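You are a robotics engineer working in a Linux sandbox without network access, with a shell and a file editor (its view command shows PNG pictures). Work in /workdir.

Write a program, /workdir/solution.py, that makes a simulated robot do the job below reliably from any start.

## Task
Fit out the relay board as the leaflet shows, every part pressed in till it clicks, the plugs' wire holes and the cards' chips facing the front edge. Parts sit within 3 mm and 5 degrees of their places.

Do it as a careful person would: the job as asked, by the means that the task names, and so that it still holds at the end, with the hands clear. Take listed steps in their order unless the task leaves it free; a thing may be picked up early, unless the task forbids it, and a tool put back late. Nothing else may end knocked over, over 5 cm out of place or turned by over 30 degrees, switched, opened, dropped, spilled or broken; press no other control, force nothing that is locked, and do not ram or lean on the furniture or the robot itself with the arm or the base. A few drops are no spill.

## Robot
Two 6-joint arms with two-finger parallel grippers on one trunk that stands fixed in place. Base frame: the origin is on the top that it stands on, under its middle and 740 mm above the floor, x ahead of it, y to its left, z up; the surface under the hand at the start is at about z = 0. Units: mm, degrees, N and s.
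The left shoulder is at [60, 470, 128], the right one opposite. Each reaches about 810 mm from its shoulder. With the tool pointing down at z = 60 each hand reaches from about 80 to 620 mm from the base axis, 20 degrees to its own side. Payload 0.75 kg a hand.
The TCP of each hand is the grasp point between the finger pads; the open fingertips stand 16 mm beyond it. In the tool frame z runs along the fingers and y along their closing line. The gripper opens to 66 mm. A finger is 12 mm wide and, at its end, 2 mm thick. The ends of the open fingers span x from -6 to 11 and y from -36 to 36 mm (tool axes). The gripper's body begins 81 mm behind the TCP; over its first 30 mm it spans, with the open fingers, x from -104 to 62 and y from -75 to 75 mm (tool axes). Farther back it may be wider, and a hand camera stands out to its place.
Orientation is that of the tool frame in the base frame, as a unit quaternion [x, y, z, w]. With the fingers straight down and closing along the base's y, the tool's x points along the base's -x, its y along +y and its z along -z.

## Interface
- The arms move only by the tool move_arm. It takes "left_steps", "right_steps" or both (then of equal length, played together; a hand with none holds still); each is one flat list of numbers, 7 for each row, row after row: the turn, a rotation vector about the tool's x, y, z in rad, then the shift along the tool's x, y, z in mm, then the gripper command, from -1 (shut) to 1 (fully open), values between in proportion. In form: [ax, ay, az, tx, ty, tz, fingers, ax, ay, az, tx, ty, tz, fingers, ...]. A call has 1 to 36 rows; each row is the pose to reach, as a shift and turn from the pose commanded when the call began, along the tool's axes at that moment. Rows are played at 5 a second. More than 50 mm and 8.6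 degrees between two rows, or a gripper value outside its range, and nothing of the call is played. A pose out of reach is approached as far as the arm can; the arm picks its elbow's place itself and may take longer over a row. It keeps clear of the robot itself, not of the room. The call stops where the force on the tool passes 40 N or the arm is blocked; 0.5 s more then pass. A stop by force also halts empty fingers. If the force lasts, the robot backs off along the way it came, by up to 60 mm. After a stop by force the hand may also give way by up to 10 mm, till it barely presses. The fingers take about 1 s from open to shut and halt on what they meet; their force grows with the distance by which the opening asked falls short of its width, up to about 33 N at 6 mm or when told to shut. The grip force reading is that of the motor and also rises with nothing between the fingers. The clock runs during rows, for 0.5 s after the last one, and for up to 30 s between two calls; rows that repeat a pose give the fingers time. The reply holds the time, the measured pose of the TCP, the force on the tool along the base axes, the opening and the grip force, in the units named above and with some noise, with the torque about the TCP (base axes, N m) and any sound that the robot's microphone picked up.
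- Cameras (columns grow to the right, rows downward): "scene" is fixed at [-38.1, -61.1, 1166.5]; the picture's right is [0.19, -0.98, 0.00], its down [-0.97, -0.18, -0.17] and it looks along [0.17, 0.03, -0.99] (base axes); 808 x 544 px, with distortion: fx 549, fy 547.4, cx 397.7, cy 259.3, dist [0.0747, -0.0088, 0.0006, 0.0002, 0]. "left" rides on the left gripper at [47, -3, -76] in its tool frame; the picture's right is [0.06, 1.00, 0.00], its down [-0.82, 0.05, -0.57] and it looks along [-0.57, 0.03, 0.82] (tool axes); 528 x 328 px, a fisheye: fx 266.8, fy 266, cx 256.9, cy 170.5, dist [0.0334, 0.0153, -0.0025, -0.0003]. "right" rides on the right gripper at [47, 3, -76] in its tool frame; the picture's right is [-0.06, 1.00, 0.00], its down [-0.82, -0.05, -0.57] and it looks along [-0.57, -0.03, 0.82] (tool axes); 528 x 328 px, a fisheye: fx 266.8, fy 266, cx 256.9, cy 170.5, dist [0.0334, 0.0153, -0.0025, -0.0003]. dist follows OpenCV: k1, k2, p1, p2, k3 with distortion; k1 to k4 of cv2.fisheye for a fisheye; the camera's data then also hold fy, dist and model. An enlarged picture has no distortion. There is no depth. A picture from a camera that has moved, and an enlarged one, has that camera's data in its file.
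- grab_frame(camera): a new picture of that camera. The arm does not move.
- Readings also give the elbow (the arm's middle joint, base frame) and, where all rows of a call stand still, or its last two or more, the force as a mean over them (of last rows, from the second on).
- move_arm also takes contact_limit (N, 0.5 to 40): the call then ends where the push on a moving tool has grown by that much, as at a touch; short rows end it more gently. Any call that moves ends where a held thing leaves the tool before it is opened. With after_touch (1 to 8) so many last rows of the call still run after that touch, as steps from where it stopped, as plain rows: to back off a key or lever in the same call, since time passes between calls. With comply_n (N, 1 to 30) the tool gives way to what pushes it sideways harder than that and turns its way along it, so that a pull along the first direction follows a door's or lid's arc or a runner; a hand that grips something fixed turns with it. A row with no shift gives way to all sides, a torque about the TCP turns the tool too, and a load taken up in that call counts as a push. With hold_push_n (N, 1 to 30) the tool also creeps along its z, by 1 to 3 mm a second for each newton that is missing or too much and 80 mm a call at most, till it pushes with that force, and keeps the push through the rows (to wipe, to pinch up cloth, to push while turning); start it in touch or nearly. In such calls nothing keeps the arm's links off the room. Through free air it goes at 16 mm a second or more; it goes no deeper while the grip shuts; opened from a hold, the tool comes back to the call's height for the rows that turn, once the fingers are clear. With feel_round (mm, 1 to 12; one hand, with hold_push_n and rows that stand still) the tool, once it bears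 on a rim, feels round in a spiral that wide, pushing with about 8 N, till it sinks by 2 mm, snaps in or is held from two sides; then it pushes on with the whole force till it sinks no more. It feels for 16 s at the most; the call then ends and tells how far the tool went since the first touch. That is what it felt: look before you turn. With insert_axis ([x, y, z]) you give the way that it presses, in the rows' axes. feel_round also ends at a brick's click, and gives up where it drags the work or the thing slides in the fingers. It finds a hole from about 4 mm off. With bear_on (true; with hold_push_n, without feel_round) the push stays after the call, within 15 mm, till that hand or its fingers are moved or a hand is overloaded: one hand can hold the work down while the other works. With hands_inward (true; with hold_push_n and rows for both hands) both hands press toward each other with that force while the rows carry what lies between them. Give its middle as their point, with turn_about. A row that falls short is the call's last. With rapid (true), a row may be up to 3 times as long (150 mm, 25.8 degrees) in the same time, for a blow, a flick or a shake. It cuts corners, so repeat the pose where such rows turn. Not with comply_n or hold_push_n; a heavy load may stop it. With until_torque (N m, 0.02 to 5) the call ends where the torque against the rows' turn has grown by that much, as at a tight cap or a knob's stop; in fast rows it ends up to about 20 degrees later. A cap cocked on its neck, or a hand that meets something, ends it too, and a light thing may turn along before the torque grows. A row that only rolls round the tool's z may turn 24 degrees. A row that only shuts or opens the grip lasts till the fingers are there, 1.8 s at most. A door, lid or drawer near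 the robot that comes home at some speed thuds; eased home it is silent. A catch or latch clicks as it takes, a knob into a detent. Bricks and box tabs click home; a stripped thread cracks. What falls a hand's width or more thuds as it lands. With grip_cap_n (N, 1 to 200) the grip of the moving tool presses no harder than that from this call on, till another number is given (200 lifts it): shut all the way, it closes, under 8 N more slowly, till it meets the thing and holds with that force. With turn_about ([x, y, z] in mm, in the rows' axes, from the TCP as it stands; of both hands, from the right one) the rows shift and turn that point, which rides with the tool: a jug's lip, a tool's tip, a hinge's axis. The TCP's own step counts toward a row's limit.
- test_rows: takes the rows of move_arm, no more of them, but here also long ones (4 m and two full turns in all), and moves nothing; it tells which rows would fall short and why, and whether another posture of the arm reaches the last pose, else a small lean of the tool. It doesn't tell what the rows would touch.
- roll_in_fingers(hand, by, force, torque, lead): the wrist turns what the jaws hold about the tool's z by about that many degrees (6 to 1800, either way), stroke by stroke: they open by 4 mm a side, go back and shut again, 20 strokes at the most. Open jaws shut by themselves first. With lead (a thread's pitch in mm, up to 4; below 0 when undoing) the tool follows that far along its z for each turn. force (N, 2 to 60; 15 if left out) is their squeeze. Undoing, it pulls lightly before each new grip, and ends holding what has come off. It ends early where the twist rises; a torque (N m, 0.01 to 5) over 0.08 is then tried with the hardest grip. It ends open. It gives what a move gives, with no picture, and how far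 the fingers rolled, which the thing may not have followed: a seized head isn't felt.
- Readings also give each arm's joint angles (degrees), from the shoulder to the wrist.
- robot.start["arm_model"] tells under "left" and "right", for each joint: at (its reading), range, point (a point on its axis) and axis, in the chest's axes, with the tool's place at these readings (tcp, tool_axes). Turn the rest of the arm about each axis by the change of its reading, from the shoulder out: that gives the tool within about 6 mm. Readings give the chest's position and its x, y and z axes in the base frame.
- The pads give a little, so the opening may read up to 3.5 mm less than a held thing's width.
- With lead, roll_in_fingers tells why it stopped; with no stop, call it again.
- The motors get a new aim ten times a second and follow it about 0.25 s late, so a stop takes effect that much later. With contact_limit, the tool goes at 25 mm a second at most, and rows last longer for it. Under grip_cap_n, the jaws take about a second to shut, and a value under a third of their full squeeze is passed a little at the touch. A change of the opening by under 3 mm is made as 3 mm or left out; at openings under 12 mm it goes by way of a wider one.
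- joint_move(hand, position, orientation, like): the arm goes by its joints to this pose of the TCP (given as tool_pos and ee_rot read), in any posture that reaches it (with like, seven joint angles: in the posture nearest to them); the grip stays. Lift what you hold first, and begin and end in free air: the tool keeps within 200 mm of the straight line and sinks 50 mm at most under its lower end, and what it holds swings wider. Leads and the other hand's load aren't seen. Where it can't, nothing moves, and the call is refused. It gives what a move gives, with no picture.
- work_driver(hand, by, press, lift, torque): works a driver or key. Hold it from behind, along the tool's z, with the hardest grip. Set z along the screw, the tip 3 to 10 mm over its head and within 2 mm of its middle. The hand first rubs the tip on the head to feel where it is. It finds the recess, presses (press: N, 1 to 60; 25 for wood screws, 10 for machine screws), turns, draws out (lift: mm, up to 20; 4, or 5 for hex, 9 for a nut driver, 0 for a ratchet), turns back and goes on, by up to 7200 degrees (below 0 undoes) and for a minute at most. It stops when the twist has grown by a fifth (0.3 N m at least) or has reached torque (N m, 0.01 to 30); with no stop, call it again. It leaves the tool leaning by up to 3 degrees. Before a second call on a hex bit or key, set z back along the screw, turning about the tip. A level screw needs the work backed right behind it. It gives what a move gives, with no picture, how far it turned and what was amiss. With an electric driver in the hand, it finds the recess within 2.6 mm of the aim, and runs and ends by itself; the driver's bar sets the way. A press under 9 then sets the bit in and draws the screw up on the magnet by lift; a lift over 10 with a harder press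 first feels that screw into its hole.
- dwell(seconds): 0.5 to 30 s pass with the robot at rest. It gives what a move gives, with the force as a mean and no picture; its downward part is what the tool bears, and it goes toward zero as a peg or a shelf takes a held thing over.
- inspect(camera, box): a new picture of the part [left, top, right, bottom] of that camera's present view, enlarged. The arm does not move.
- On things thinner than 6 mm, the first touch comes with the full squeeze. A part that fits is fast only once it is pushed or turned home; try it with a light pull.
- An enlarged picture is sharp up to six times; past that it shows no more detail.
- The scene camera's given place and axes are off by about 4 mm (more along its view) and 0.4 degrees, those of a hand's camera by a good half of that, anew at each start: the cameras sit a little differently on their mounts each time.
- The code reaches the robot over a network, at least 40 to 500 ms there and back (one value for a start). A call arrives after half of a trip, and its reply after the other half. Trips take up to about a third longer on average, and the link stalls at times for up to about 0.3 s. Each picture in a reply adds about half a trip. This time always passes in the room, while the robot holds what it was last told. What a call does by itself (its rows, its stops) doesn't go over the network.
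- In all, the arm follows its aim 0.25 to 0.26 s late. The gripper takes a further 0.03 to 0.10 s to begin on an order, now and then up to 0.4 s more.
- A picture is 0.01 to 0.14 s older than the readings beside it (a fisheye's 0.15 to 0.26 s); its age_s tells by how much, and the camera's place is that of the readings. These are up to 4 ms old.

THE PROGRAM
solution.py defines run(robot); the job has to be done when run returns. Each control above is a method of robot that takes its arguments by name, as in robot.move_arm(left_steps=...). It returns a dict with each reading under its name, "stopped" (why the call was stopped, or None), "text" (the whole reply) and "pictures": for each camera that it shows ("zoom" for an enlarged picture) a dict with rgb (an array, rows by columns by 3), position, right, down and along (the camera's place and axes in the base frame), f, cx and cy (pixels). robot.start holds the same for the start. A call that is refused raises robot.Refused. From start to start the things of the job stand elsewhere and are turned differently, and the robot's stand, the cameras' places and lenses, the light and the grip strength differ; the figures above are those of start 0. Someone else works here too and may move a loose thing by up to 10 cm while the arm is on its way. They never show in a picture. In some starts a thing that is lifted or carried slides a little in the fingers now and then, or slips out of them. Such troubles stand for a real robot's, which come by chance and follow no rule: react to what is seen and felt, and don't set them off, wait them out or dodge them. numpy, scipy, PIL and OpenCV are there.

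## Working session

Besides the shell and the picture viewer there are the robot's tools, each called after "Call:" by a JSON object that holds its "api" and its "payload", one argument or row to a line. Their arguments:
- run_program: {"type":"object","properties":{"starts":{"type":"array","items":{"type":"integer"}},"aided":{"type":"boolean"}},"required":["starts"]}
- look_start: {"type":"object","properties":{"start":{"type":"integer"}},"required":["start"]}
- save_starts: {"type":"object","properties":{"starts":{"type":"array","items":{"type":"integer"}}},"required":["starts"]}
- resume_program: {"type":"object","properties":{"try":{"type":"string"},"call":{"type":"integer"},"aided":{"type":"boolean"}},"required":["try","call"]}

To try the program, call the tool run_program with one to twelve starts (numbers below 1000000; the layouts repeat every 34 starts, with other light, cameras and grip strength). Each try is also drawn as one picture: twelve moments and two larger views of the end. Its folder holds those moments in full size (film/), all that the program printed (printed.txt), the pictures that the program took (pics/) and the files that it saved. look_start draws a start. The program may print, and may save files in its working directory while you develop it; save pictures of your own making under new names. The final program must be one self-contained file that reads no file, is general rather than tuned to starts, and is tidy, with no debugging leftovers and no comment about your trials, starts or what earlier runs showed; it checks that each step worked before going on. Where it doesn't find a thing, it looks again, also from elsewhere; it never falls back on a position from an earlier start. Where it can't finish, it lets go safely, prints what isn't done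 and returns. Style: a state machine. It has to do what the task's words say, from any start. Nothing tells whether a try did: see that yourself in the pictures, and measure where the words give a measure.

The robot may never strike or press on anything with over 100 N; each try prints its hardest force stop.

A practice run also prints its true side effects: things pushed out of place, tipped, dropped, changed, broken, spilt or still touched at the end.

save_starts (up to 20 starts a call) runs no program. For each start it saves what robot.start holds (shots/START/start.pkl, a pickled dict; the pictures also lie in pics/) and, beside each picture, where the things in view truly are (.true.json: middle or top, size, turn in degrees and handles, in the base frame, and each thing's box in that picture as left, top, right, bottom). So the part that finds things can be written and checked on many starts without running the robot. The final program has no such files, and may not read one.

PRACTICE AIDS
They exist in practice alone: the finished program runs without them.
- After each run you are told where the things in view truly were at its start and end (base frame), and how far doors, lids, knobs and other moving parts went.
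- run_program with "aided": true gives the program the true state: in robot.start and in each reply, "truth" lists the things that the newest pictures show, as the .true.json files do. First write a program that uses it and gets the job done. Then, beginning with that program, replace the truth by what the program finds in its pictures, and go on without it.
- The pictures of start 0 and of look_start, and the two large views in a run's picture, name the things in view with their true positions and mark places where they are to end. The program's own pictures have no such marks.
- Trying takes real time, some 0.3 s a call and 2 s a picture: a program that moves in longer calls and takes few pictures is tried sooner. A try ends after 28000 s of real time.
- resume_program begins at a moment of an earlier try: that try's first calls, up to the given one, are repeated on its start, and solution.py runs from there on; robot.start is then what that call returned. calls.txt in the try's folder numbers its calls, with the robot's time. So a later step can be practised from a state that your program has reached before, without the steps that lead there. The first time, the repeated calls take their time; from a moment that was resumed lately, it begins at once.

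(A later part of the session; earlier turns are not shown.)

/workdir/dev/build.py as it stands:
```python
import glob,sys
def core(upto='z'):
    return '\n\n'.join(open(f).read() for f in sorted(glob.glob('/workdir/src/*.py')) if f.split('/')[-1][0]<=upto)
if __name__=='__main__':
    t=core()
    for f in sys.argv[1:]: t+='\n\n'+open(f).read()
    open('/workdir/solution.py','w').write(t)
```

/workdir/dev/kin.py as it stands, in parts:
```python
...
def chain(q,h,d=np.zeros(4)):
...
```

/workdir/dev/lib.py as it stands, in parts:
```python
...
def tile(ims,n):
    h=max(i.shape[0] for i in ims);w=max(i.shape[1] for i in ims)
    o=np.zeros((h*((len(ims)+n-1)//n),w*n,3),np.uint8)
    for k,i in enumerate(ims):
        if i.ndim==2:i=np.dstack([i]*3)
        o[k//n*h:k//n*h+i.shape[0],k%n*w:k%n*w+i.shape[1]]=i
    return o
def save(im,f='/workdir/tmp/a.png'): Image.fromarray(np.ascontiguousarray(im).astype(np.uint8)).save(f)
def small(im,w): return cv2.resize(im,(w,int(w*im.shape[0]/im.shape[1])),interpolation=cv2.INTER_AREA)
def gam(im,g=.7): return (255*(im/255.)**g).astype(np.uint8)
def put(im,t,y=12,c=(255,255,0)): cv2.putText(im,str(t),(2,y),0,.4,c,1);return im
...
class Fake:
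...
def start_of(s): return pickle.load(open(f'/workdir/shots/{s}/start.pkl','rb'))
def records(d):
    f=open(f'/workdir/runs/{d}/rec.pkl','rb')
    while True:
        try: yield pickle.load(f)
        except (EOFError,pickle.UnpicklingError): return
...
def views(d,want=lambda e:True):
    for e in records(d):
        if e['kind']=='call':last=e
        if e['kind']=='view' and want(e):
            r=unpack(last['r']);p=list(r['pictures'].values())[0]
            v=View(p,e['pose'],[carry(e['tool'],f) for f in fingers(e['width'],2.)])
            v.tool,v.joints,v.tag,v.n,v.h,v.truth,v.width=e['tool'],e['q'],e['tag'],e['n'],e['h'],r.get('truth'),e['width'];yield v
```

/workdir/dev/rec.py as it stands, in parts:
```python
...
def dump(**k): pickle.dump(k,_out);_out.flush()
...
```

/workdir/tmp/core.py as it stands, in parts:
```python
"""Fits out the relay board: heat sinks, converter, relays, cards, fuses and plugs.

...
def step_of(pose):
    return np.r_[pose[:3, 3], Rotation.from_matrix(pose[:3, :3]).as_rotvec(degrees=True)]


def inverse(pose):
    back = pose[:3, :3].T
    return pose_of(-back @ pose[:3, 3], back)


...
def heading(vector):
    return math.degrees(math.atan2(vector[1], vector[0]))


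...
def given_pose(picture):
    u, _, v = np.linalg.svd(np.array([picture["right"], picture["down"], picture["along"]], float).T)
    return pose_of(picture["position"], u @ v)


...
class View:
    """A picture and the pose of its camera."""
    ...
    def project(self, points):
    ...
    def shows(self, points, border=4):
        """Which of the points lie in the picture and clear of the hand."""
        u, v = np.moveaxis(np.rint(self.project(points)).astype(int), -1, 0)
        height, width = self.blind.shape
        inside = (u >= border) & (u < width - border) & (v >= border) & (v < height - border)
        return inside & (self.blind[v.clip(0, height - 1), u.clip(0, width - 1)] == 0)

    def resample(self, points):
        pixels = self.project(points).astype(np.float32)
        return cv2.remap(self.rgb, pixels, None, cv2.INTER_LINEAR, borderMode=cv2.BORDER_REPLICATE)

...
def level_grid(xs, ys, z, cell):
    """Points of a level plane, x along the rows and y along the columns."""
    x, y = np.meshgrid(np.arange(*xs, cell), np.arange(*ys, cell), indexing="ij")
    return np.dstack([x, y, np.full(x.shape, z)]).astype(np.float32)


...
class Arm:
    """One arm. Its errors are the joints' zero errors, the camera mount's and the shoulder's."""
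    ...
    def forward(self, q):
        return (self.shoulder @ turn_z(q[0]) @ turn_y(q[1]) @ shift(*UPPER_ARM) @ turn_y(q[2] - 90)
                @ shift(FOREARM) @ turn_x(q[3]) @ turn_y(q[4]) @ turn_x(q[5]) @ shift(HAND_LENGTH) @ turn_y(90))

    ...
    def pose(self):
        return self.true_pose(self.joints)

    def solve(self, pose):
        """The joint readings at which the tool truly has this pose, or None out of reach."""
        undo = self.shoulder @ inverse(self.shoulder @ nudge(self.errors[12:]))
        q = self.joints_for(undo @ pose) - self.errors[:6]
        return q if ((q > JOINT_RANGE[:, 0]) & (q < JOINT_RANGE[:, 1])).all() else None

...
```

```bash
cd /workdir/dev; cat > u6.py <<'E'
from lib import *
for d in ('008_start3',):
    a={h:Arm(Fake(start_of(3)),h) for h in ('left','right')}
    for e in records(d):
        if e['kind']=='call':
            if e['name']=='move_arm':t0=e['r']['clock'];rows=len(list(e['k'].values())[0])//7;dt=t0-globals().get('t1',0);t1=t0
            else: c=e
        if e['kind']=='play':p=e
        if e['kind']=='view' and e['n']<50 and e['tag']=='cal':
            print(e['n'],rows,f'{dt:.1f}',{k:v for k,v in c['r'].items() if k=='clock'},list(c['r']['pictures'].values())[0].get('age_s'),'laststep',p['path'][-2]-p['path'][-3],'err',p['q']-p['path'][-1],'creep',e['q']-p['q'])
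E
python u6.py; grep -h 'press\|lead' ../runs/008_start{3,8}/log.txt | cut -c1-150
```

```text
4 14 3.5 {} 0.235 laststep [ -1.73  10.68 -17.92  -0.     7.25   0.58] err [-0.16 -0.48 -1.27  0.11  0.94  0.14] creep [ 0.01  0.22 -0.43 -0.05  0.2   0.01]
5 14 3.5 {} 0.23 laststep [ -1.73  10.68 -17.92  -0.     7.25   0.58] err [-0.16 -0.48 -1.27  0.11  0.94  0.14] creep [ 0.01  0.22 -0.45 -0.06  0.22  0.01]
7 10 3.7 {} 0.244 laststep [ 1.07  0.66 -0.19 -0.97  0.42  7.02] err [ 0.26  0.11 -1.9  -0.18  1.02 -0.05] creep [-0.12  0.58 -1.05  0.02  0.54 -0.14]
9 12 3.7 {} 0.234 laststep [-1.74 -1.22  3.62  2.75 -4.94 -8.04] err [-0.32 -1.06  0.17  0.61 -0.27 -0.34] creep [ 0.05 -0.   -0.1  -0.01  0.03  0.11]
11 17 4.8 {} 0.22 laststep [ 1.1   2.57 -5.69 -1.94  3.65 -5.11] err [ 0.02 -1.09  0.3   0.14 -0.18  0.04] creep [-0.08 -0.66  1.22  0.12 -0.68  0.07]
13 13 4.0 {} 0.232 laststep [-0.13 -0.75  2.68 -0.38 -2.92  6.51] err [-0.22 -0.61 -0.71  0.3   0.18 -0.31] creep [ 0.04 -0.08  0.23 -0.04 -0.26  0.32]
15 20 5.4 {} 0.227 laststep [-0.36  1.79 -3.4   1.45  2.94  6.2 ] err [ 0.02 -0.43 -0.93  0.22  0.23 -0.02] creep [-0.21  0.47 -0.84  0.15  0.44 -0.08]
36 10 2.7 {} 0.21 laststep [ 3.14  6.11 -7.25 -0.    1.14 -0.19] err [ 0.18 -1.2   0.29 -0.06  0.19  0.16] creep [ 0.07 -0.   -0.04 -0.04  0.02  0.01]
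37 10 2.7 {} 0.216 laststep [ 3.14  6.11 -7.25 -0.    1.14 -0.19] err [ 0.18 -1.2   0.29 -0.06  0.19  0.16] creep [ 0.07  0.01 -0.05 -0.04  0.02  0.02]
39 10 3.9 {} 0.206 laststep [-0.77  1.4  -1.05  0.4   0.75 -7.  ] err [-0.14 -0.48 -0.47 -0.01  0.26 -0.1 ] creep [ 0.06  0.14 -0.19 -0.02  0.05  0.  ]
41 17 4.8 {} 0.199 laststep [ 0.43  0.35 -0.55 -0.13  0.24  7.38] err [ 0.14 -0.8  -0.15 -0.23  0.22  0.22] creep [ 0.05 -0.06  0.12 -0.02 -0.13 -0.01]
43 11 3.5 {} 0.209 laststep [ 1.12 -3.09  4.91 -2.38 -4.7  -3.39] err [-0.19 -0.72 -0.43 -0.2   0.06 -0.3 ] creep [ 0.11  0.01  0.05 -0.08  0.01  0.14]
45 9 3.3 {} 0.193 laststep [ -2.52   7.17 -11.85   4.06   9.71  -3.59] err [-0.31 -1.17  0.64  0.06 -0.44 -0.31] creep [ 0.05  0.22 -0.23 -0.02  0.22 -0.09]
47 16 4.6 {} 0.207 laststep [ 1.   -1.29  1.53 -1.19 -1.56 -5.86] err [ 0.38 -0.58 -0.59 -0.27  0.03  0.07] creep [ 0.15  0.13 -0.16 -0.14  0.04  0.04]
49 20 5.3 {} 0.215 laststep [-0.64 -2.01  1.82  0.91 -1.2   5.99] err [ 0.33 -0.94 -0.19 -0.06 -0.49  0.64] creep [ 0.   -0.11  0.08  0.02  0.06 -0.09]
[170 375] press 24 [ 303.59 -572.7    23.31] [1.3, -0.7, 4.1] [ 0.22 -0.58  0.28 -1.18  0.18  0.88]
[171 376] press 20 [ 303.33 -571.65   19.93] [1.1, -0.8, 3.7] [ 0.05 -0.32  0.13 -1.22  0.17  0.72]
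[172 377] press 18 [ 303.4  -571.45   18.63] [1.0, -1.5, 4.3] [-0.04 -0.26  0.25 -1.15 -0.12  0.59]
[173 379] press 16 [ 303.78 -571.48   17.44] [1.7, -1.0, 6.8] [-0.04 -0.12  0.3  -1.21 -0.2   0.62]
[174 380] press 14 [ 303.78 -571.38   17.24] [-0.7, -0.4, 16.8] [-0.06  0.19  0.41 -1.21 -0.62  0.6 ]
[175 382] lead 0 2 [ 303.88 -571.3    17.25] [-1.6, -6.5, 14.5] [ 1.95  0.24  0.34 -1.28 -0.49  1.46]
[176 383] lead 0 -2 [ 303.66 -571.75   17.4 ] [2.1, 6.3, 11.6] [-1.52  0.35  0.24 -2.08 -0.37  0.95]
[177 385] lead 3 5 [ 303.91 -572.42   17.56] [-8.2, -8.7, 16.5] [ 2.01  0.34  0.23  0.18 -0.32  1.59]
[178 386] lead 3 -5 [ 304.35 -570.46   17.26] [1.3, 10.8, 14.2] [-1.89  0.29  0.26 -3.13 -0.37  0.  ]
[179 388] lead 4 2 [ 302.39 -570.73   17.64] [4.1, -2.2, 6.0] [-0.12  0.24  0.45 -1.12  0.82  1.05]
[180 389] lead 4 -2 [ 301.97 -570.86   17.38] [-14.7, 5.1, 32.1] [ 0.1   0.89 -0.44 -1.44 -1.79  0.92]
[181 391] lead 2 1 [ 302.07 -570.74   17.57] [-1.7, -0.5, 17.8] [ 0.04  0.86  0.66 -1.37  0.04  0.81]
[182 392] lead 2 -1 [ 302.28 -570.96   17.54] [-15.3, 4.3, 16.6] [-0.05  0.43 -0.81 -1.15 -0.75  0.57]
[183 394] lead 1 1 [ 302.31 -570.98   17.26] [-13.2, 5.6, 35.3] [ 0.11  1.33  0.24 -1.45 -0.78  0.95]
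[184 395] lead 1 -1 [ 302.19 -570.82   17.67] [1.5, 0.4, 7.0] [ 0.06 -0.29 -0.13 -1.4  -0.28  0.74]
[179 406] press 24 [ 379.81 -355.23   29.17] [1.6, 0.6, 3.5] [ 0.05  0.36  0.41  0.26  0.07 -0.09]
[180 407] press 20 [ 379.32 -355.6    24.66] [0.4, 0.9, 4.4] [0.11 0.34 0.32 0.2  0.08 0.01]
[181 408] press 18 [ 379.82 -355.39   23.35] [0.4, 1.0, 3.4] [ 0.1   0.35  0.48  0.19 -0.09  0.  ]
[182 410] press 16 [ 380.02 -355.37   21.55] [2.0, 2.0, 3.8] [ 0.09  0.41  0.44  0.24 -0.01 -0.04]
[183 411] press 14 [ 379.83 -355.55   19.34] [2.1, 1.4, 3.4] [ 0.11  0.42  0.37  0.23  0.05 -0.02]
[184 413] press 12 [ 379.83 -355.64   17.54] [1.0, -0.3, 3.2] [ 0.12  0.46  0.37  0.23  0.01 -0.  ]
[185 414] press 10 [ 379.93 -355.33   16.44] [0.6, 0.9, 10.0] [ 0.08  0.55  0.46  0.22 -0.17 -0.05]
[186 416] press 7 [ 379.93 -355.33   16.34] [-3.1, -0.2, 18.0] [ 0.08  0.95  0.62  0.21 -0.72 -0.05]
[187 417] lead 0 2 [ 379.95 -355.03   16.34] [-4.0, -7.2, 17.3] [ 1.73  0.96  0.59  0.91 -0.66 -0.06]
[188 419] lead 0 -2 [ 380.02 -355.52   16.43] [-5.7, 4.5, 16.9] [-1.67  0.96  0.62 -0.28 -0.73  0.08]
[189 420] lead 3 5 [ 380.26 -356.47   16.09] [-3.0, -7.7, 18.2] [ 1.86  0.93  0.54  1.55 -0.65  0.19]
[190 422] lead 3 -5 [ 380.21 -354.17   16.68] [-5.6, 6.3, 17.6] [-1.7   0.93  0.65 -1.07 -0.71 -0.65]
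[191 424] lead 4 2 [ 379.04 -355.73   16.34] [3.2, 1.2, 6.4] [ 0.03  0.89  0.71  0.34  0.84 -0.41]
[192 425] lead 4 -2 [ 378.74 -355.82   16.22] [-18.6, -6.5, 31.0] [-0.01  1.35 -0.01  0.44 -2.06 -0.4 ]
[193 427] lead 2 1 [ 378.74 -355.82   16.32] [1.7, 0.2, 22.2] [-0.01  1.36  0.99  0.44 -0.08 -0.4 ]
[194 429] lead 2 -1 [ 378.94 -355.74   16.25] [-15.5, -5.7, 18.0] [-0.01  0.81 -0.2   0.43 -1.32 -0.51]
[195 430] lead 1 1 [ 378.94 -355.74   16.05] [-12.3, -4.6, 32.0] [-0.01  1.79  0.79  0.43 -1.29 -0.51]
[196 432] lead 1 -1 [ 378.84 -355.73   16.34] [-1.1, -0.7, 11.9] [ 0.01  0.1   0.39  0.36 -0.69 -0.33]
```

```bash
cd /workdir/dev; cat > u6.py <<'E'
from lib import *
a={h:Arm(Fake(start_of(3)),h) for h in ('left','right')};R=[]
for s in (0,2,3,4,8,12,13,18,22,26,29,31):
    for e in records(f'008_start{s}'):
        if e['kind']=='play':p=e
        if e['kind']=='view' and e['n']==p['n']+1 and len(p['path'])>2:
            A=a[e['h']];c=step_of(inverse(A.forward(p['q']))@A.forward(e['q']));er=A.forward(e['q'])[:3,3]-A.forward(p['path'][-1])[:3,3]
            R.append(dict(s=s,h=e['h'],q=e['q'],c=c,cq=e['q']-p['q'],er=er,lead=p['cmd']-e['q'],drag=p['drag'],last=p['path'][-2]-p['path'][-3],tag=e['tag']))
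pickle.dump(R,open('../tmp/moves.pkl','wb'))
q=np.array([r['q'] for r in R]);c=np.array([r['c'] for r in R]);er=np.array([r['er'] for r in R]);cq=np.array([r['cq'] for r in R])
for lo,hi in ((0,25),(25,35),(35,50),(50,70),(70,100),(100,130),(130,180)):
    k=(q[:,2]>lo)&(q[:,2]<=hi);print(lo,k.sum(),'creep mm',np.percentile(np.linalg.norm(c[k,:3],axis=1),[50,90,100]),'deg',np.percentile(np.linalg.norm(c[k,3:],axis=1),[50,90]),'joint',cq[k].std(0),'err',er[k].std(0))
import kin
def grav(q,h):
    p,R,o=kin.chain(np.radians(q),h)
    pts=[(1,o[1][0]*.4+o[2][0]*.6,.8),(2,o[2][0]*.6+o[3][0]*.4,.35),(3,o[2][0]*.2+o[3][0]*.8,.4),(4,p-R[:,2]*160,.15),(5,p+R@[-20,0,-105],.6)]
    return np.array([sum(np.cross(c-o[j][0],[0,0,-9.8*m])@o[j][1] for k,c,m in pts if k>=j) for j in range(6)])/1000
for s in (0,2,3,8,13):
  for h in a:
    Q=[r for r in R if r['s']==s and r['h']==h and r['q'][2]>45];o=[]
    g=np.array([grav(r['q'],h) for r in Q]);L=np.array([r['lead'] for r in Q]);d=np.array([r['drag'] for r in Q])
    for j in range(6):
        X=np.c_[np.ones(len(Q)),g[:,j],d[:,j],d[:,j]*abs(g[:,j])];x=np.linalg.solve(X.T@X+.01*np.eye(4),X.T@L[:,j]);o.append(f'{x if j in(1,2,3,4) else x[[0,2]]} {(X@x-L[:,j]).std():.2f}')
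    print(s,h[0],*o)
E
python u6.py
```

```text
0 7 creep mm [0.41 1.01 1.31] deg [0.11 0.17] joint [0.03 0.73 1.42 0.07 0.72 0.14] err [0.69 0.41 2.63]
25 22 creep mm [0.85 1.28 1.74] deg [0.13 0.19] joint [0.08 0.27 0.48 0.08 0.23 0.1 ] err [1.63 1.38 3.24]
35 34 creep mm [0.69 1.18 1.53] deg [0.12 0.2 ] joint [0.07 0.19 0.35 0.07 0.19 0.1 ] err [1.51 0.87 3.07]
50 33 creep mm [0.64 1.24 1.49] deg [0.13 0.22] joint [0.06 0.13 0.2  0.09 0.15 0.11] err [1.68 1.84 2.15]
70 242 creep mm [0.57 1.17 1.76] deg [0.11 0.18] joint [0.08 0.1  0.13 0.08 0.1  0.1 ] err [1.53 1.87 2.22]
100 381 creep mm [0.75 1.37 2.09] deg [0.12 0.21] joint [0.14 0.11 0.12 0.11 0.11 0.16] err [1.77 1.88 2.5 ]
130 244 creep mm [0.83 1.5  2.39] deg [0.13 0.22] joint [0.2  0.14 0.11 0.15 0.12 0.25] err [1.36 2.19 1.75]
0 l [0.06 0.08] 0.25 [ 0.24 -0.16  0.2   0.08] 0.20 [ 0.21 -0.06 -0.16  0.14] 0.25 [-0.13  1.75  0.16  1.31] 0.34 [-0.13  0.18  0.14  0.01] 0.21 [0.08 0.09] 0.34
0 r [-0.29  0.06] 0.28 [ 0.43 -0.18 -0.05  0.12] 0.31 [-0.36  0.   -0.01  0.1 ] 0.16 [0.79 0.79 0.29 0.38] 0.50 [0.1  0.23 0.14 0.67] 0.25 [-0.66 -0.01] 0.49
2 l [ 0.07 -0.07] 0.34 [ 0.57 -0.16 -0.07  0.15] 0.30 [-0.44  0.06  0.78 -0.1 ] 0.29 [-0.26  0.13  0.51 -1.65] 0.51 [ 0.06 -0.1   0.02  1.13] 0.26 [ 0.07 -0.  ] 0.45
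2 r [0.06 0.02] 0.26 [ 0.53 -0.14  0.12  0.09] 0.33 [-0.   -0.04 -0.08  0.1 ] 0.38 [-0.01  3.26  0.16  1.87] 0.58 [0.1  0.25 0.09 0.79] 0.28 [0.07 0.04] 0.56
3 l [ 0.06 -0.08] 0.53 [ 0.36 -0.08  0.43  0.05] 0.33 [-0.5   0.04  0.2   0.08] 0.36 [0.02 2.53 0.2  1.22] 0.61 [ 0.16 -0.26  0.11  0.53] 0.35 [ 0.06 -0.17] 0.76
3 r [-0.01 -0.01] 0.37 [ 0.23 -0.08  0.1   0.1 ] 0.30 [-0.22  0.03  0.52 -0.03] 0.44 [-0.17  1.12  0.35 -0.42] 0.62 [ 0.04 -0.4   0.17 -0.01] 0.33 [0.1  0.11] 0.54
8 l [0.05 0.08] 0.24 [ 0.18 -0.12  0.25  0.08] 0.17 [ 0.39 -0.12 -0.08  0.15] 0.25 [-0.06  0.12  0.18 -0.49] 0.45 [-0.08 -0.18  0.08  0.32] 0.23 [0.05 0.1 ] 0.34
8 r [-0.18  0.01] 0.28 [ 0.27 -0.14  0.24  0.07] 0.24 [ 1.05 -0.41  0.05  0.11] 0.16 [ 0.73 -0.13  0.32 -1.36] 0.48 [ 0.16 -0.19  0.1   0.3 ] 0.19 [-0.46  0.04] 0.43
13 l [0.12 0.12] 0.27 [ 0.03 -0.12  0.33  0.05] 0.20 [-0.8   0.27  1.13 -0.26] 0.30 [-0.25  1.22  0.11  1.03] 0.35 [-0.13  0.03  0.08  0.44] 0.26 [0.23 0.14] 0.33
13 r [-0.12  0.03] 0.25 [ 0.63 -0.23 -0.15  0.13] 0.25 [ 0.99 -0.31  0.31  0.  ] 0.28 [ 0.71 -0.03  0.41 -1.09] 0.32 [-0.08 -0.07  0.09  0.16] 0.25 [-0.29 -0.03] 0.29
```

```bash
cd /workdir/dev; cat > u7.py <<'E'
from lib import *
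ims=[]
for v in views('008_start3',lambda e:e['tag'] in('survey','around') and e['h']=='left'):
    im=v.rgb.copy();im[cv2.morphologyEx(v.blind,cv2.MORPH_GRADIENT,np.ones((2,2)))>0]=(255,0,255);ims.append(im)
save(tile(ims,3))
E
python u7.py
```

```text
(no output)
```

View /workdir/tmp/a.png

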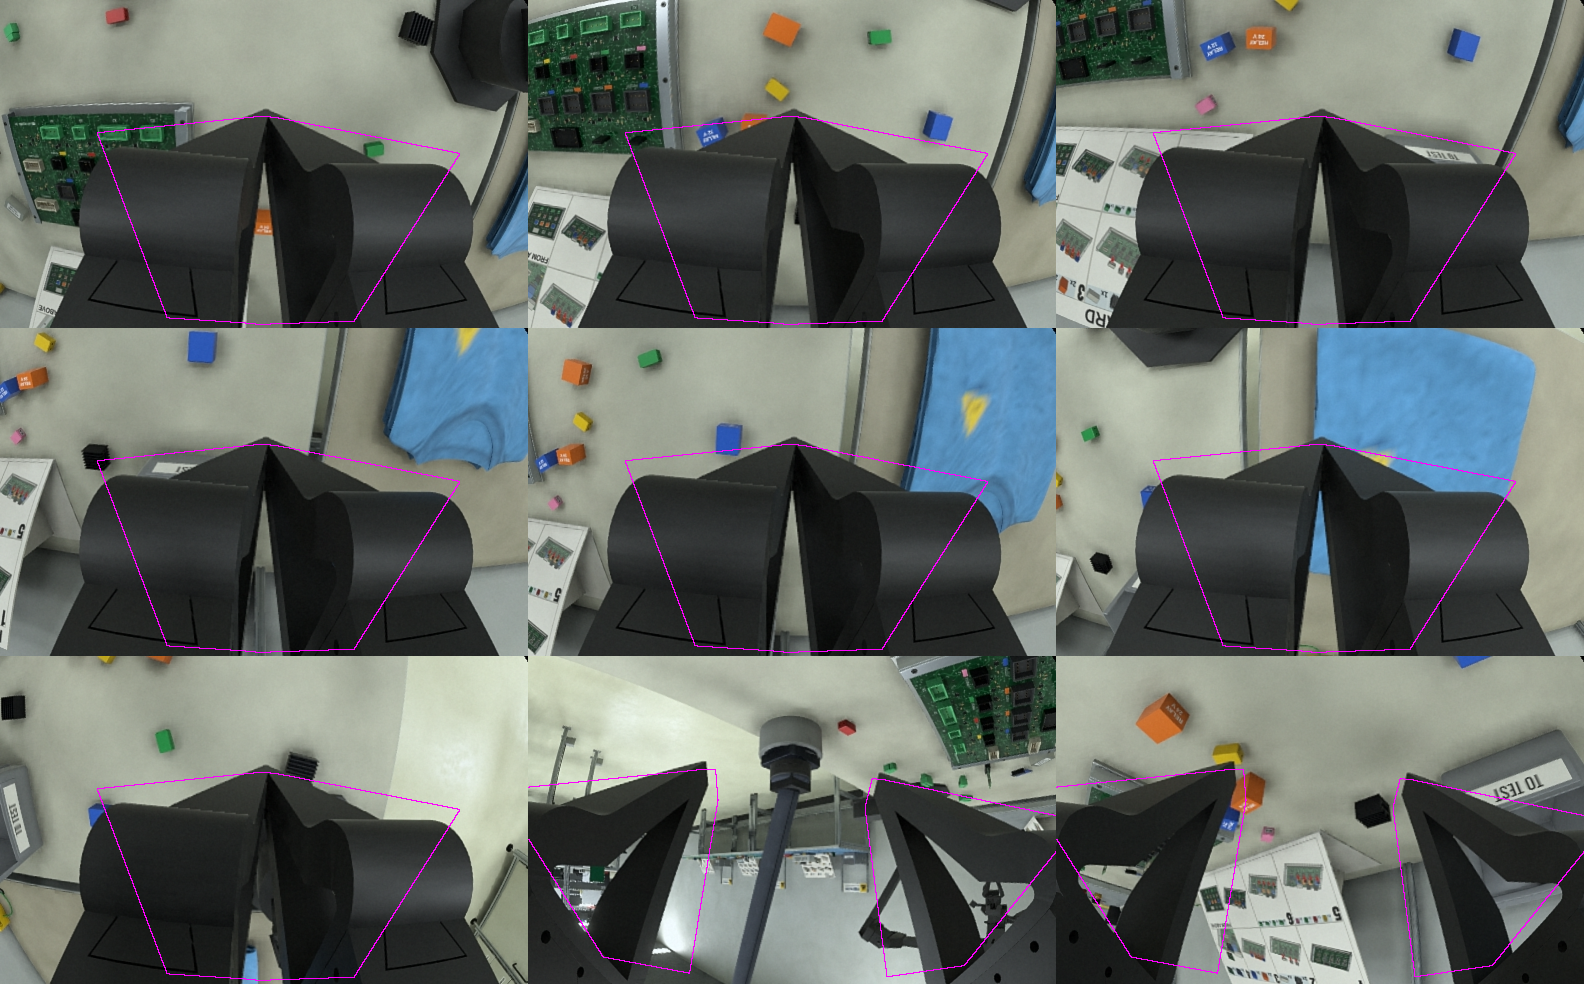

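```bash
cd /workdir/dev; cat > u7.py <<'E'
from lib import *
import sys
ims=[]
for s in sys.argv[2].split(','):
  for v in views(f'008_start{s}',lambda e:any(k in e['tag'] for k in sys.argv[1].split(','))):
    ims.append(put(gam(small(v.rgb,260),float(sys.argv[3])),f'{s} {v.n}'))
save(tile(ims[:21],7))
E
python u7.py heat 0,4,8,12,13,18,26 .45
```

```text
(no output)
```

View /workdir/tmp/a.png

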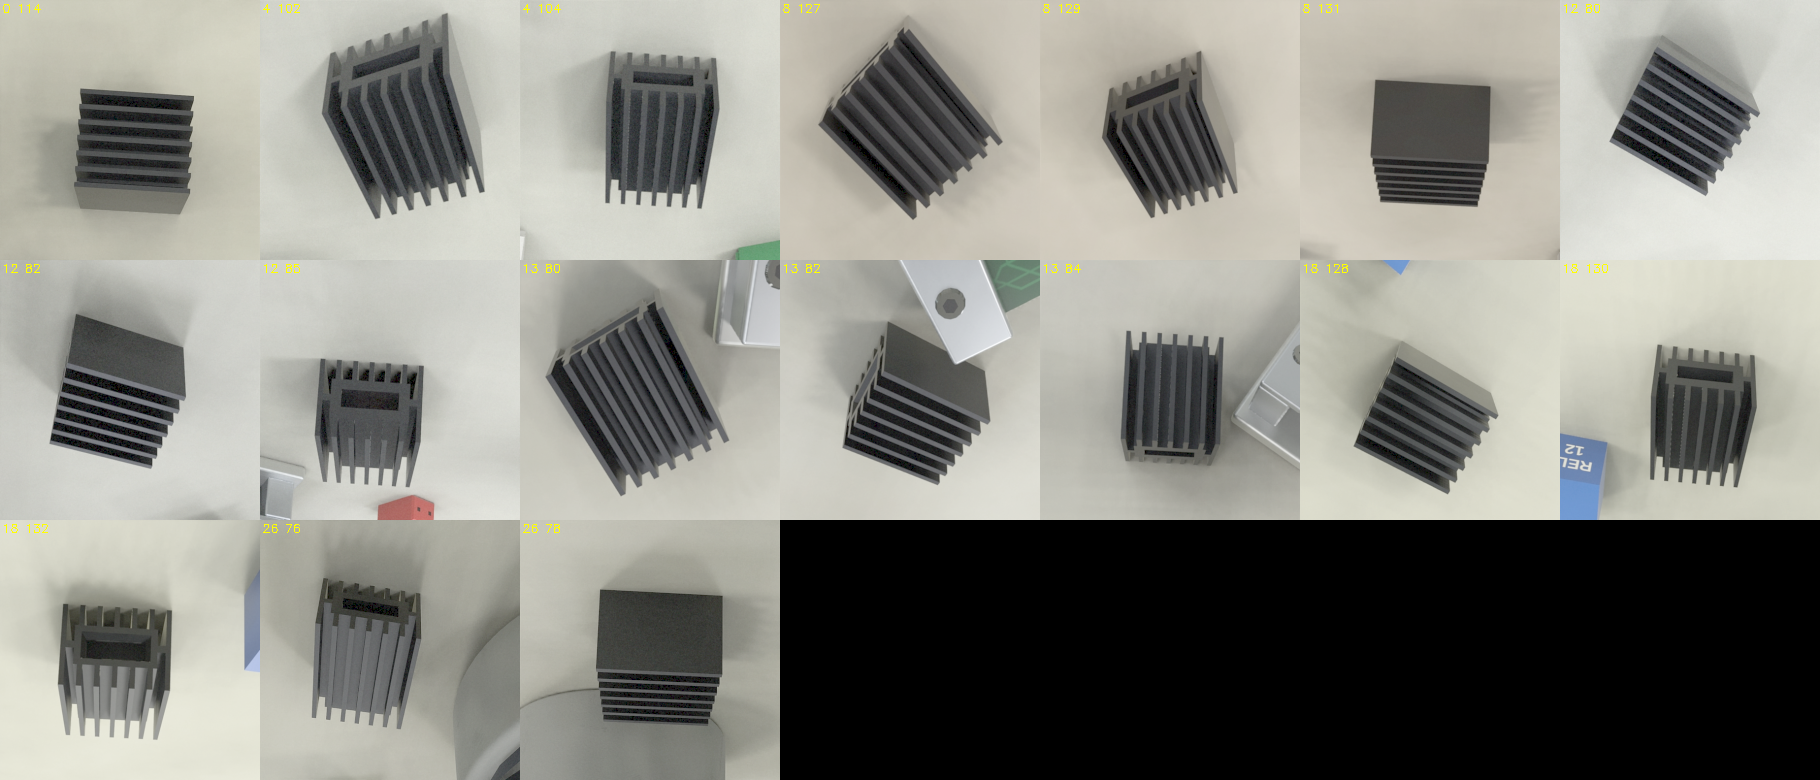

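```bash
cd /workdir/dev; cat > u8.py <<'E'
from lib import *
ims=[]
for s,n in ((4,102),(4,104),(12,85),(18,132),(18,130),(13,80),(12,80),(18,128)):
  for v in views(f'008_start{s}',lambda e:e['n']==n):
    m=(cv2.GaussianBlur(v.rgb,(0,0),3).max(2)<45).astype(np.uint8);k,l,st,c=cv2.connectedComponentsWithStats(m);i=1+st[1:,4].argmax();x,y,w,h=st[i,:4]
    cx,cy=x+w/2,y+h/2;r=max(w,h)/2+20;im=cv2.warpAffine(v.rgb,np.array([[220/r,0,220-cx*220/r],[0,220/r,220-cy*220/r]]),(440,440),flags=cv2.INTER_CUBIC)
    t=[t for t in v.truth if t['name']=='heat sink']
    d=np.array(t[0]['centre'])-v.pose[:3,3]
    ims.append(put(gam(np.clip(im*3.,0,255),.7),f'{s} {n} yaw {t[0]["yaw"]} view {heading(d):.0f}',c=(255,0,0)))
save(tile(ims,4))
E
python u8.py
```

```text
(no output)
```

View /workdir/tmp/a.png

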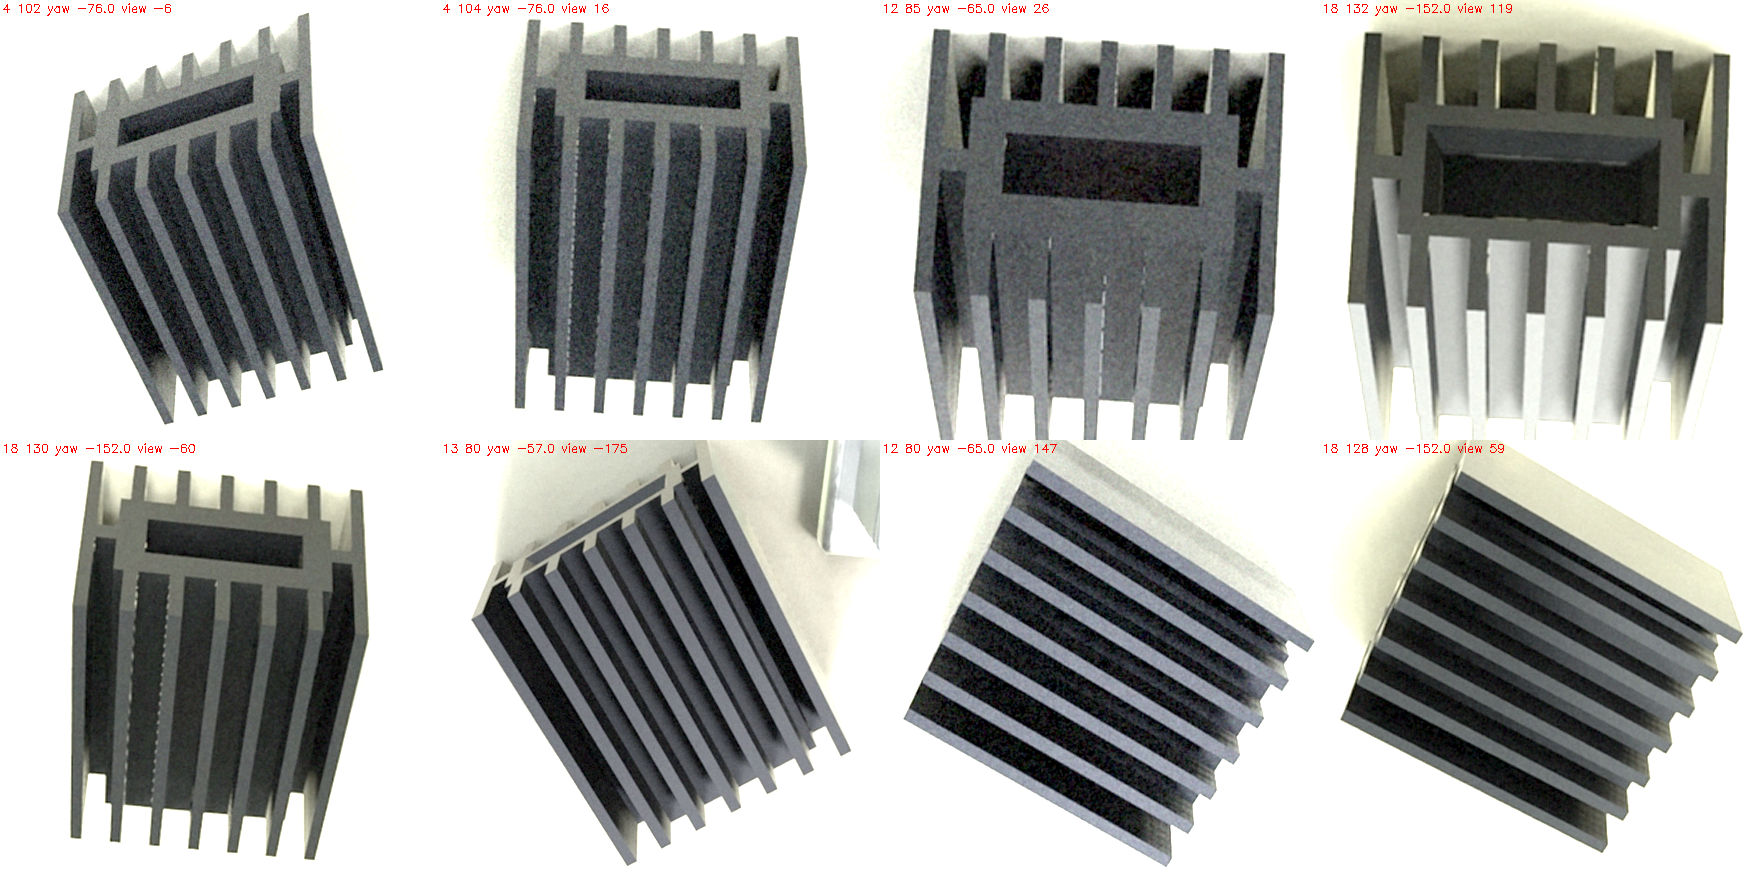

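```bash
cd /workdir/dev; python u7.py card 4,18,22,26 .7; cp ../tmp/a.png ../tmp/b.png; python u7.py two-,three- 3,4,18,22 .8;cp ../tmp/a.png ../tmp/c.png;  python u7.py 'conv,green f,pink' 12,22,29 .9
```

```text
(no output)
```

View /workdir/tmp/b.png

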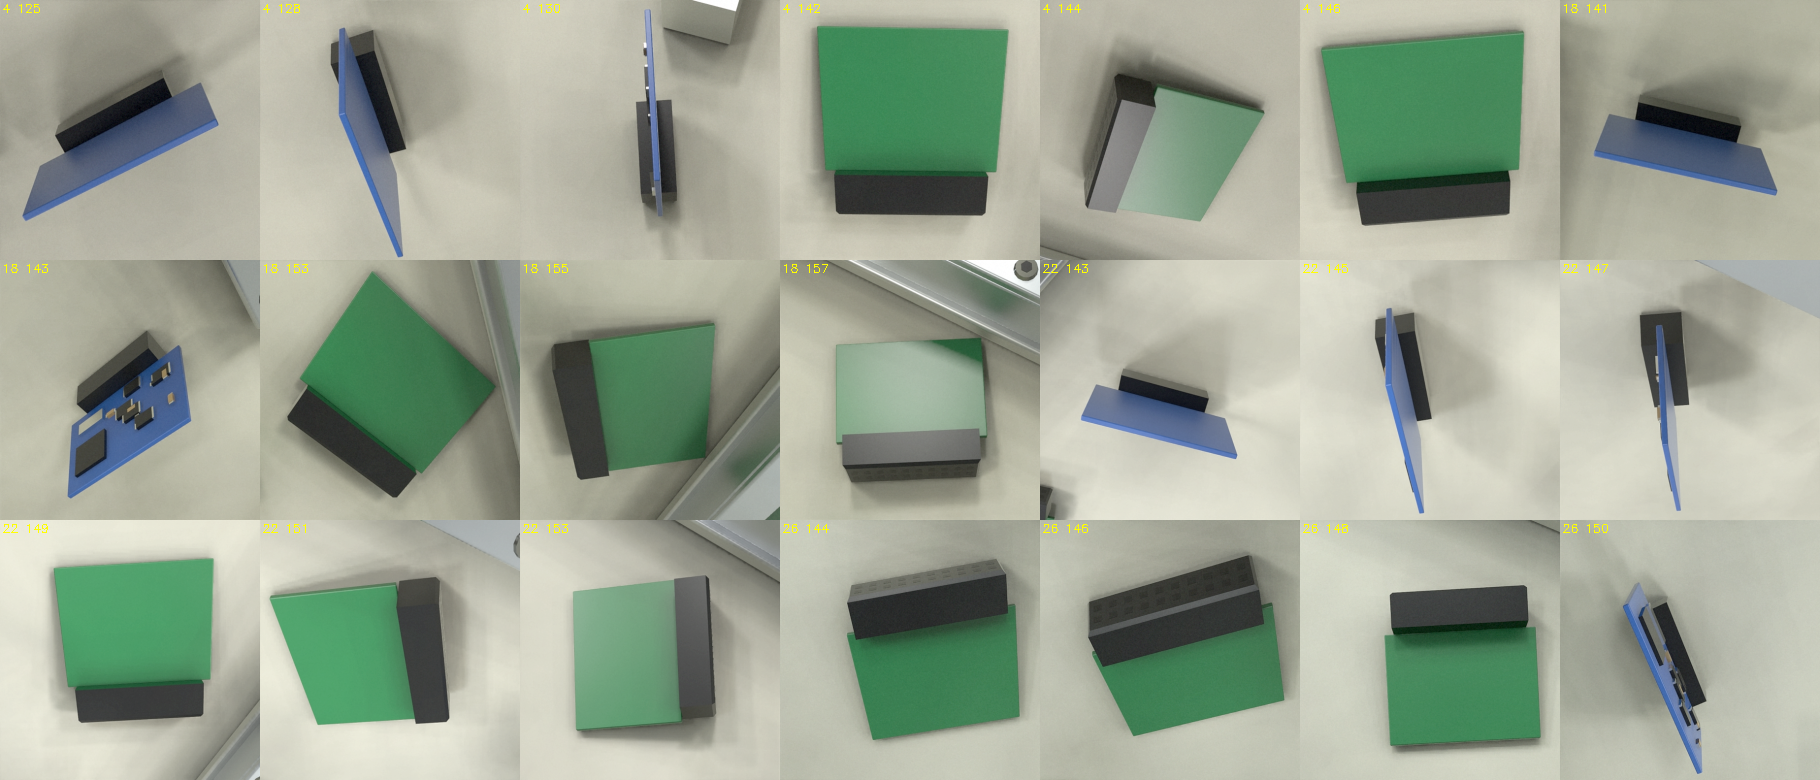

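View /workdir/tmp/c.png

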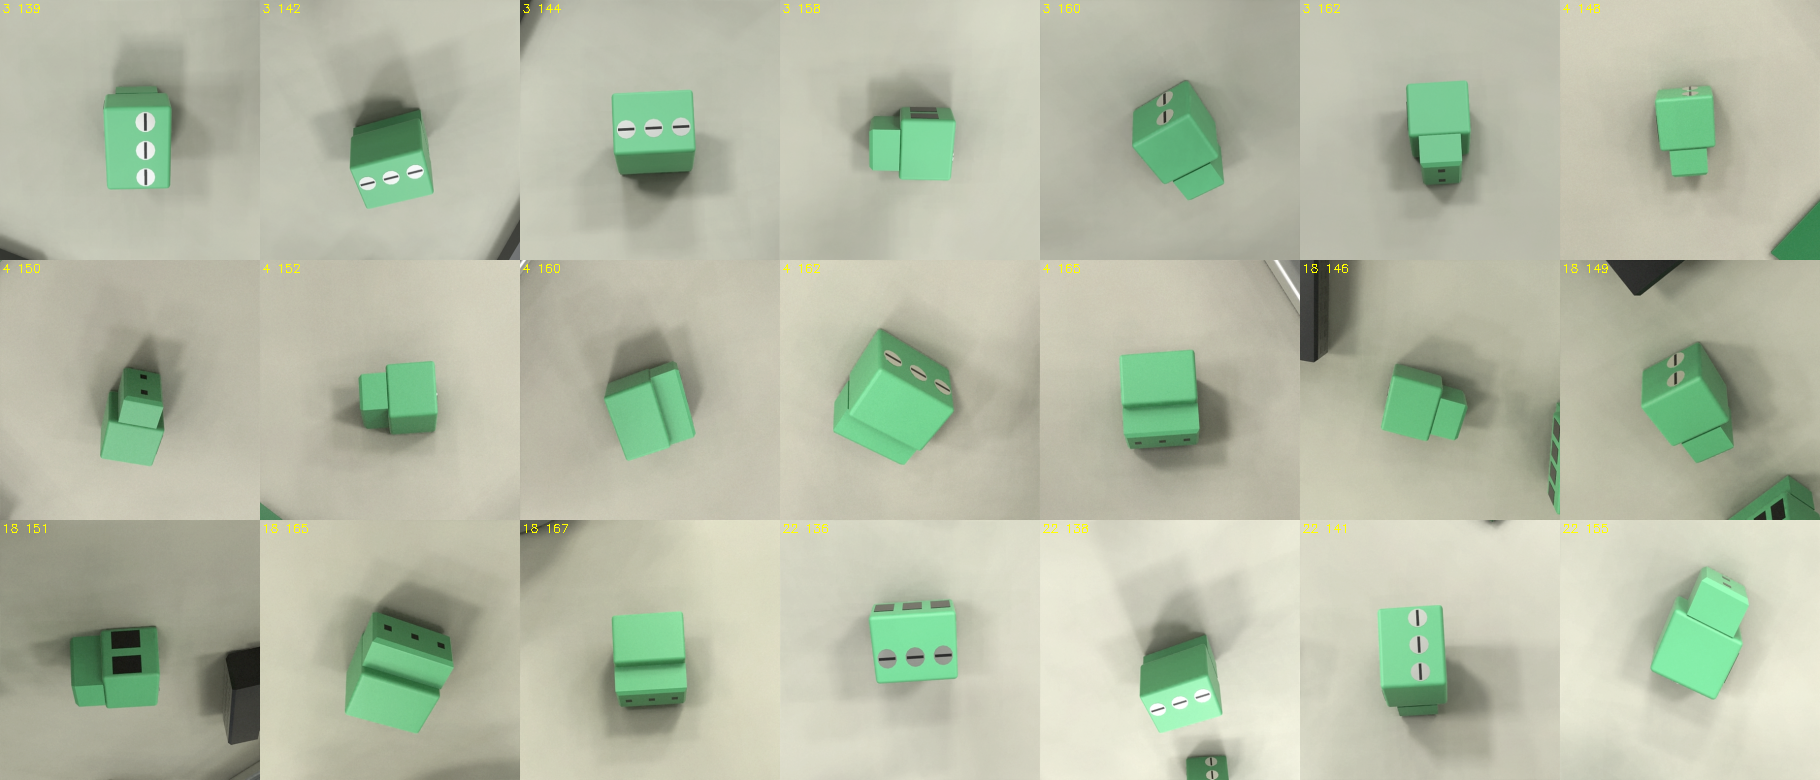

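View /workdir/tmp/a.png

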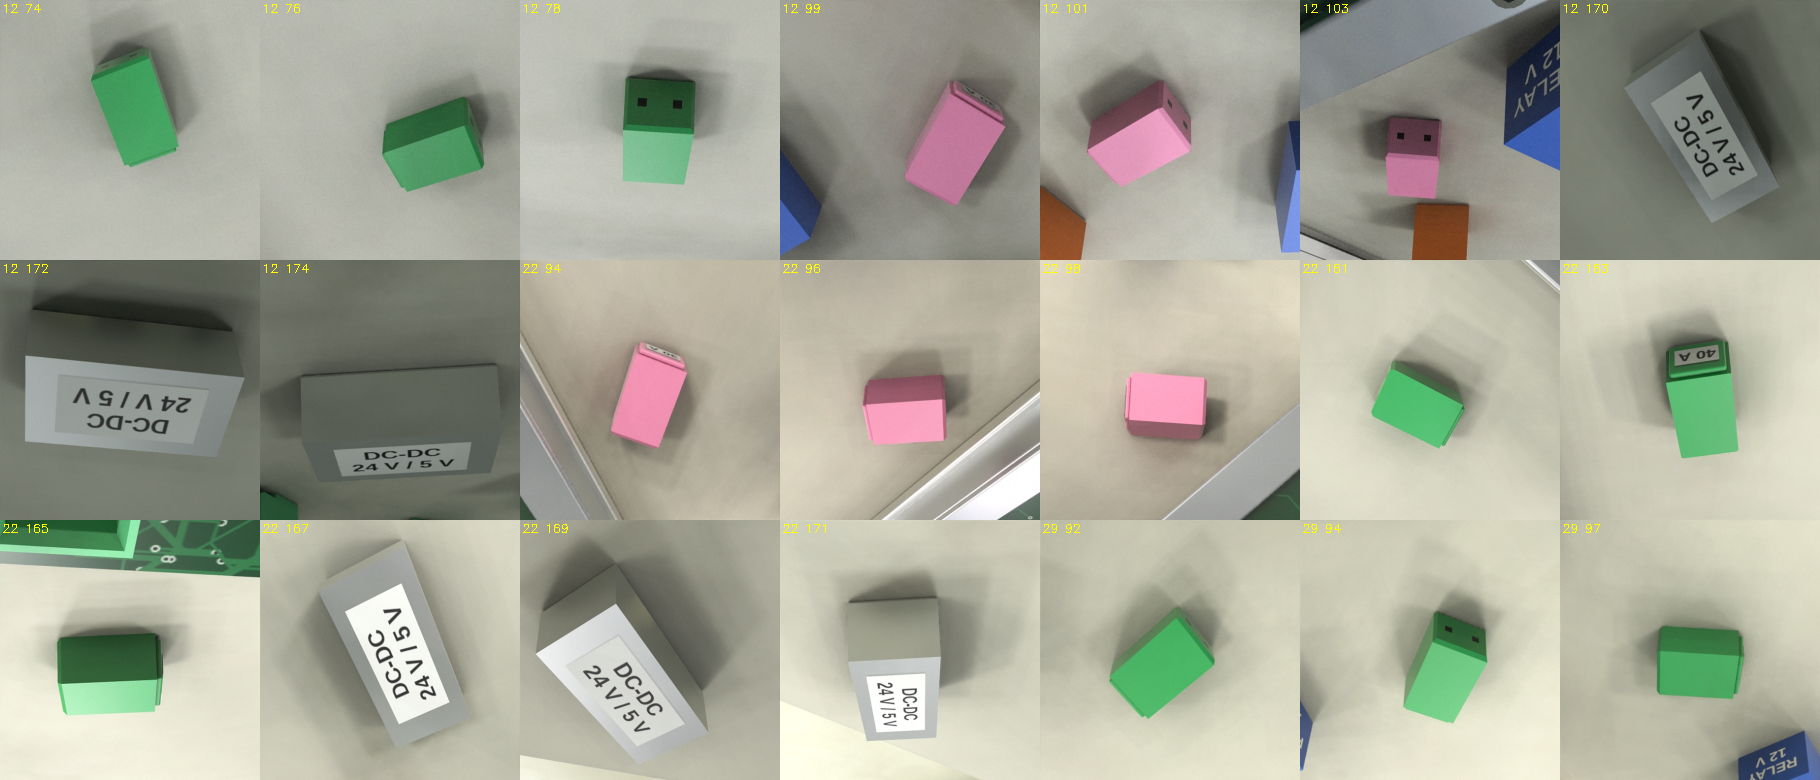

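```bash
cd /workdir/dev; cat > u9.py <<'E'
from lib import *
ims=[]
for s in (0,2,4,13,18,22,12,29):
    g=level_grid((280,680),(-400,720),0,2.)
    acc=np.zeros(g.shape,np.uint8);best=np.full(g.shape[:2],1e9)
    for v in views(f'008_start{s}',lambda e:e['tag'] in('survey','around')):
        u=v.project(g);ok=v.shows(g)&((u[...,1]<105) if v.width<30 else u[...,1]<300)
        d=np.linalg.norm(g[...,:2]-v.pose[:2,3],axis=2)+(v.width>30)*200;k=ok&(d<best);best[k]=d[k];acc[k]=v.resample(g)[k]
    p=start_of(s)['pictures']['scene'];v=View(p,given_pose(p))
    ims+=[put(acc[::-1,::-1].copy(),s),v.resample(g)[::-1,::-1]]
save(tile(ims,4)[:, :2240][::1,::1])
Image.open('/workdir/tmp/a.png').resize((1900,680)).save('/workdir/tmp/a.png')
E
python u9.py
```

```text
(no output)
```

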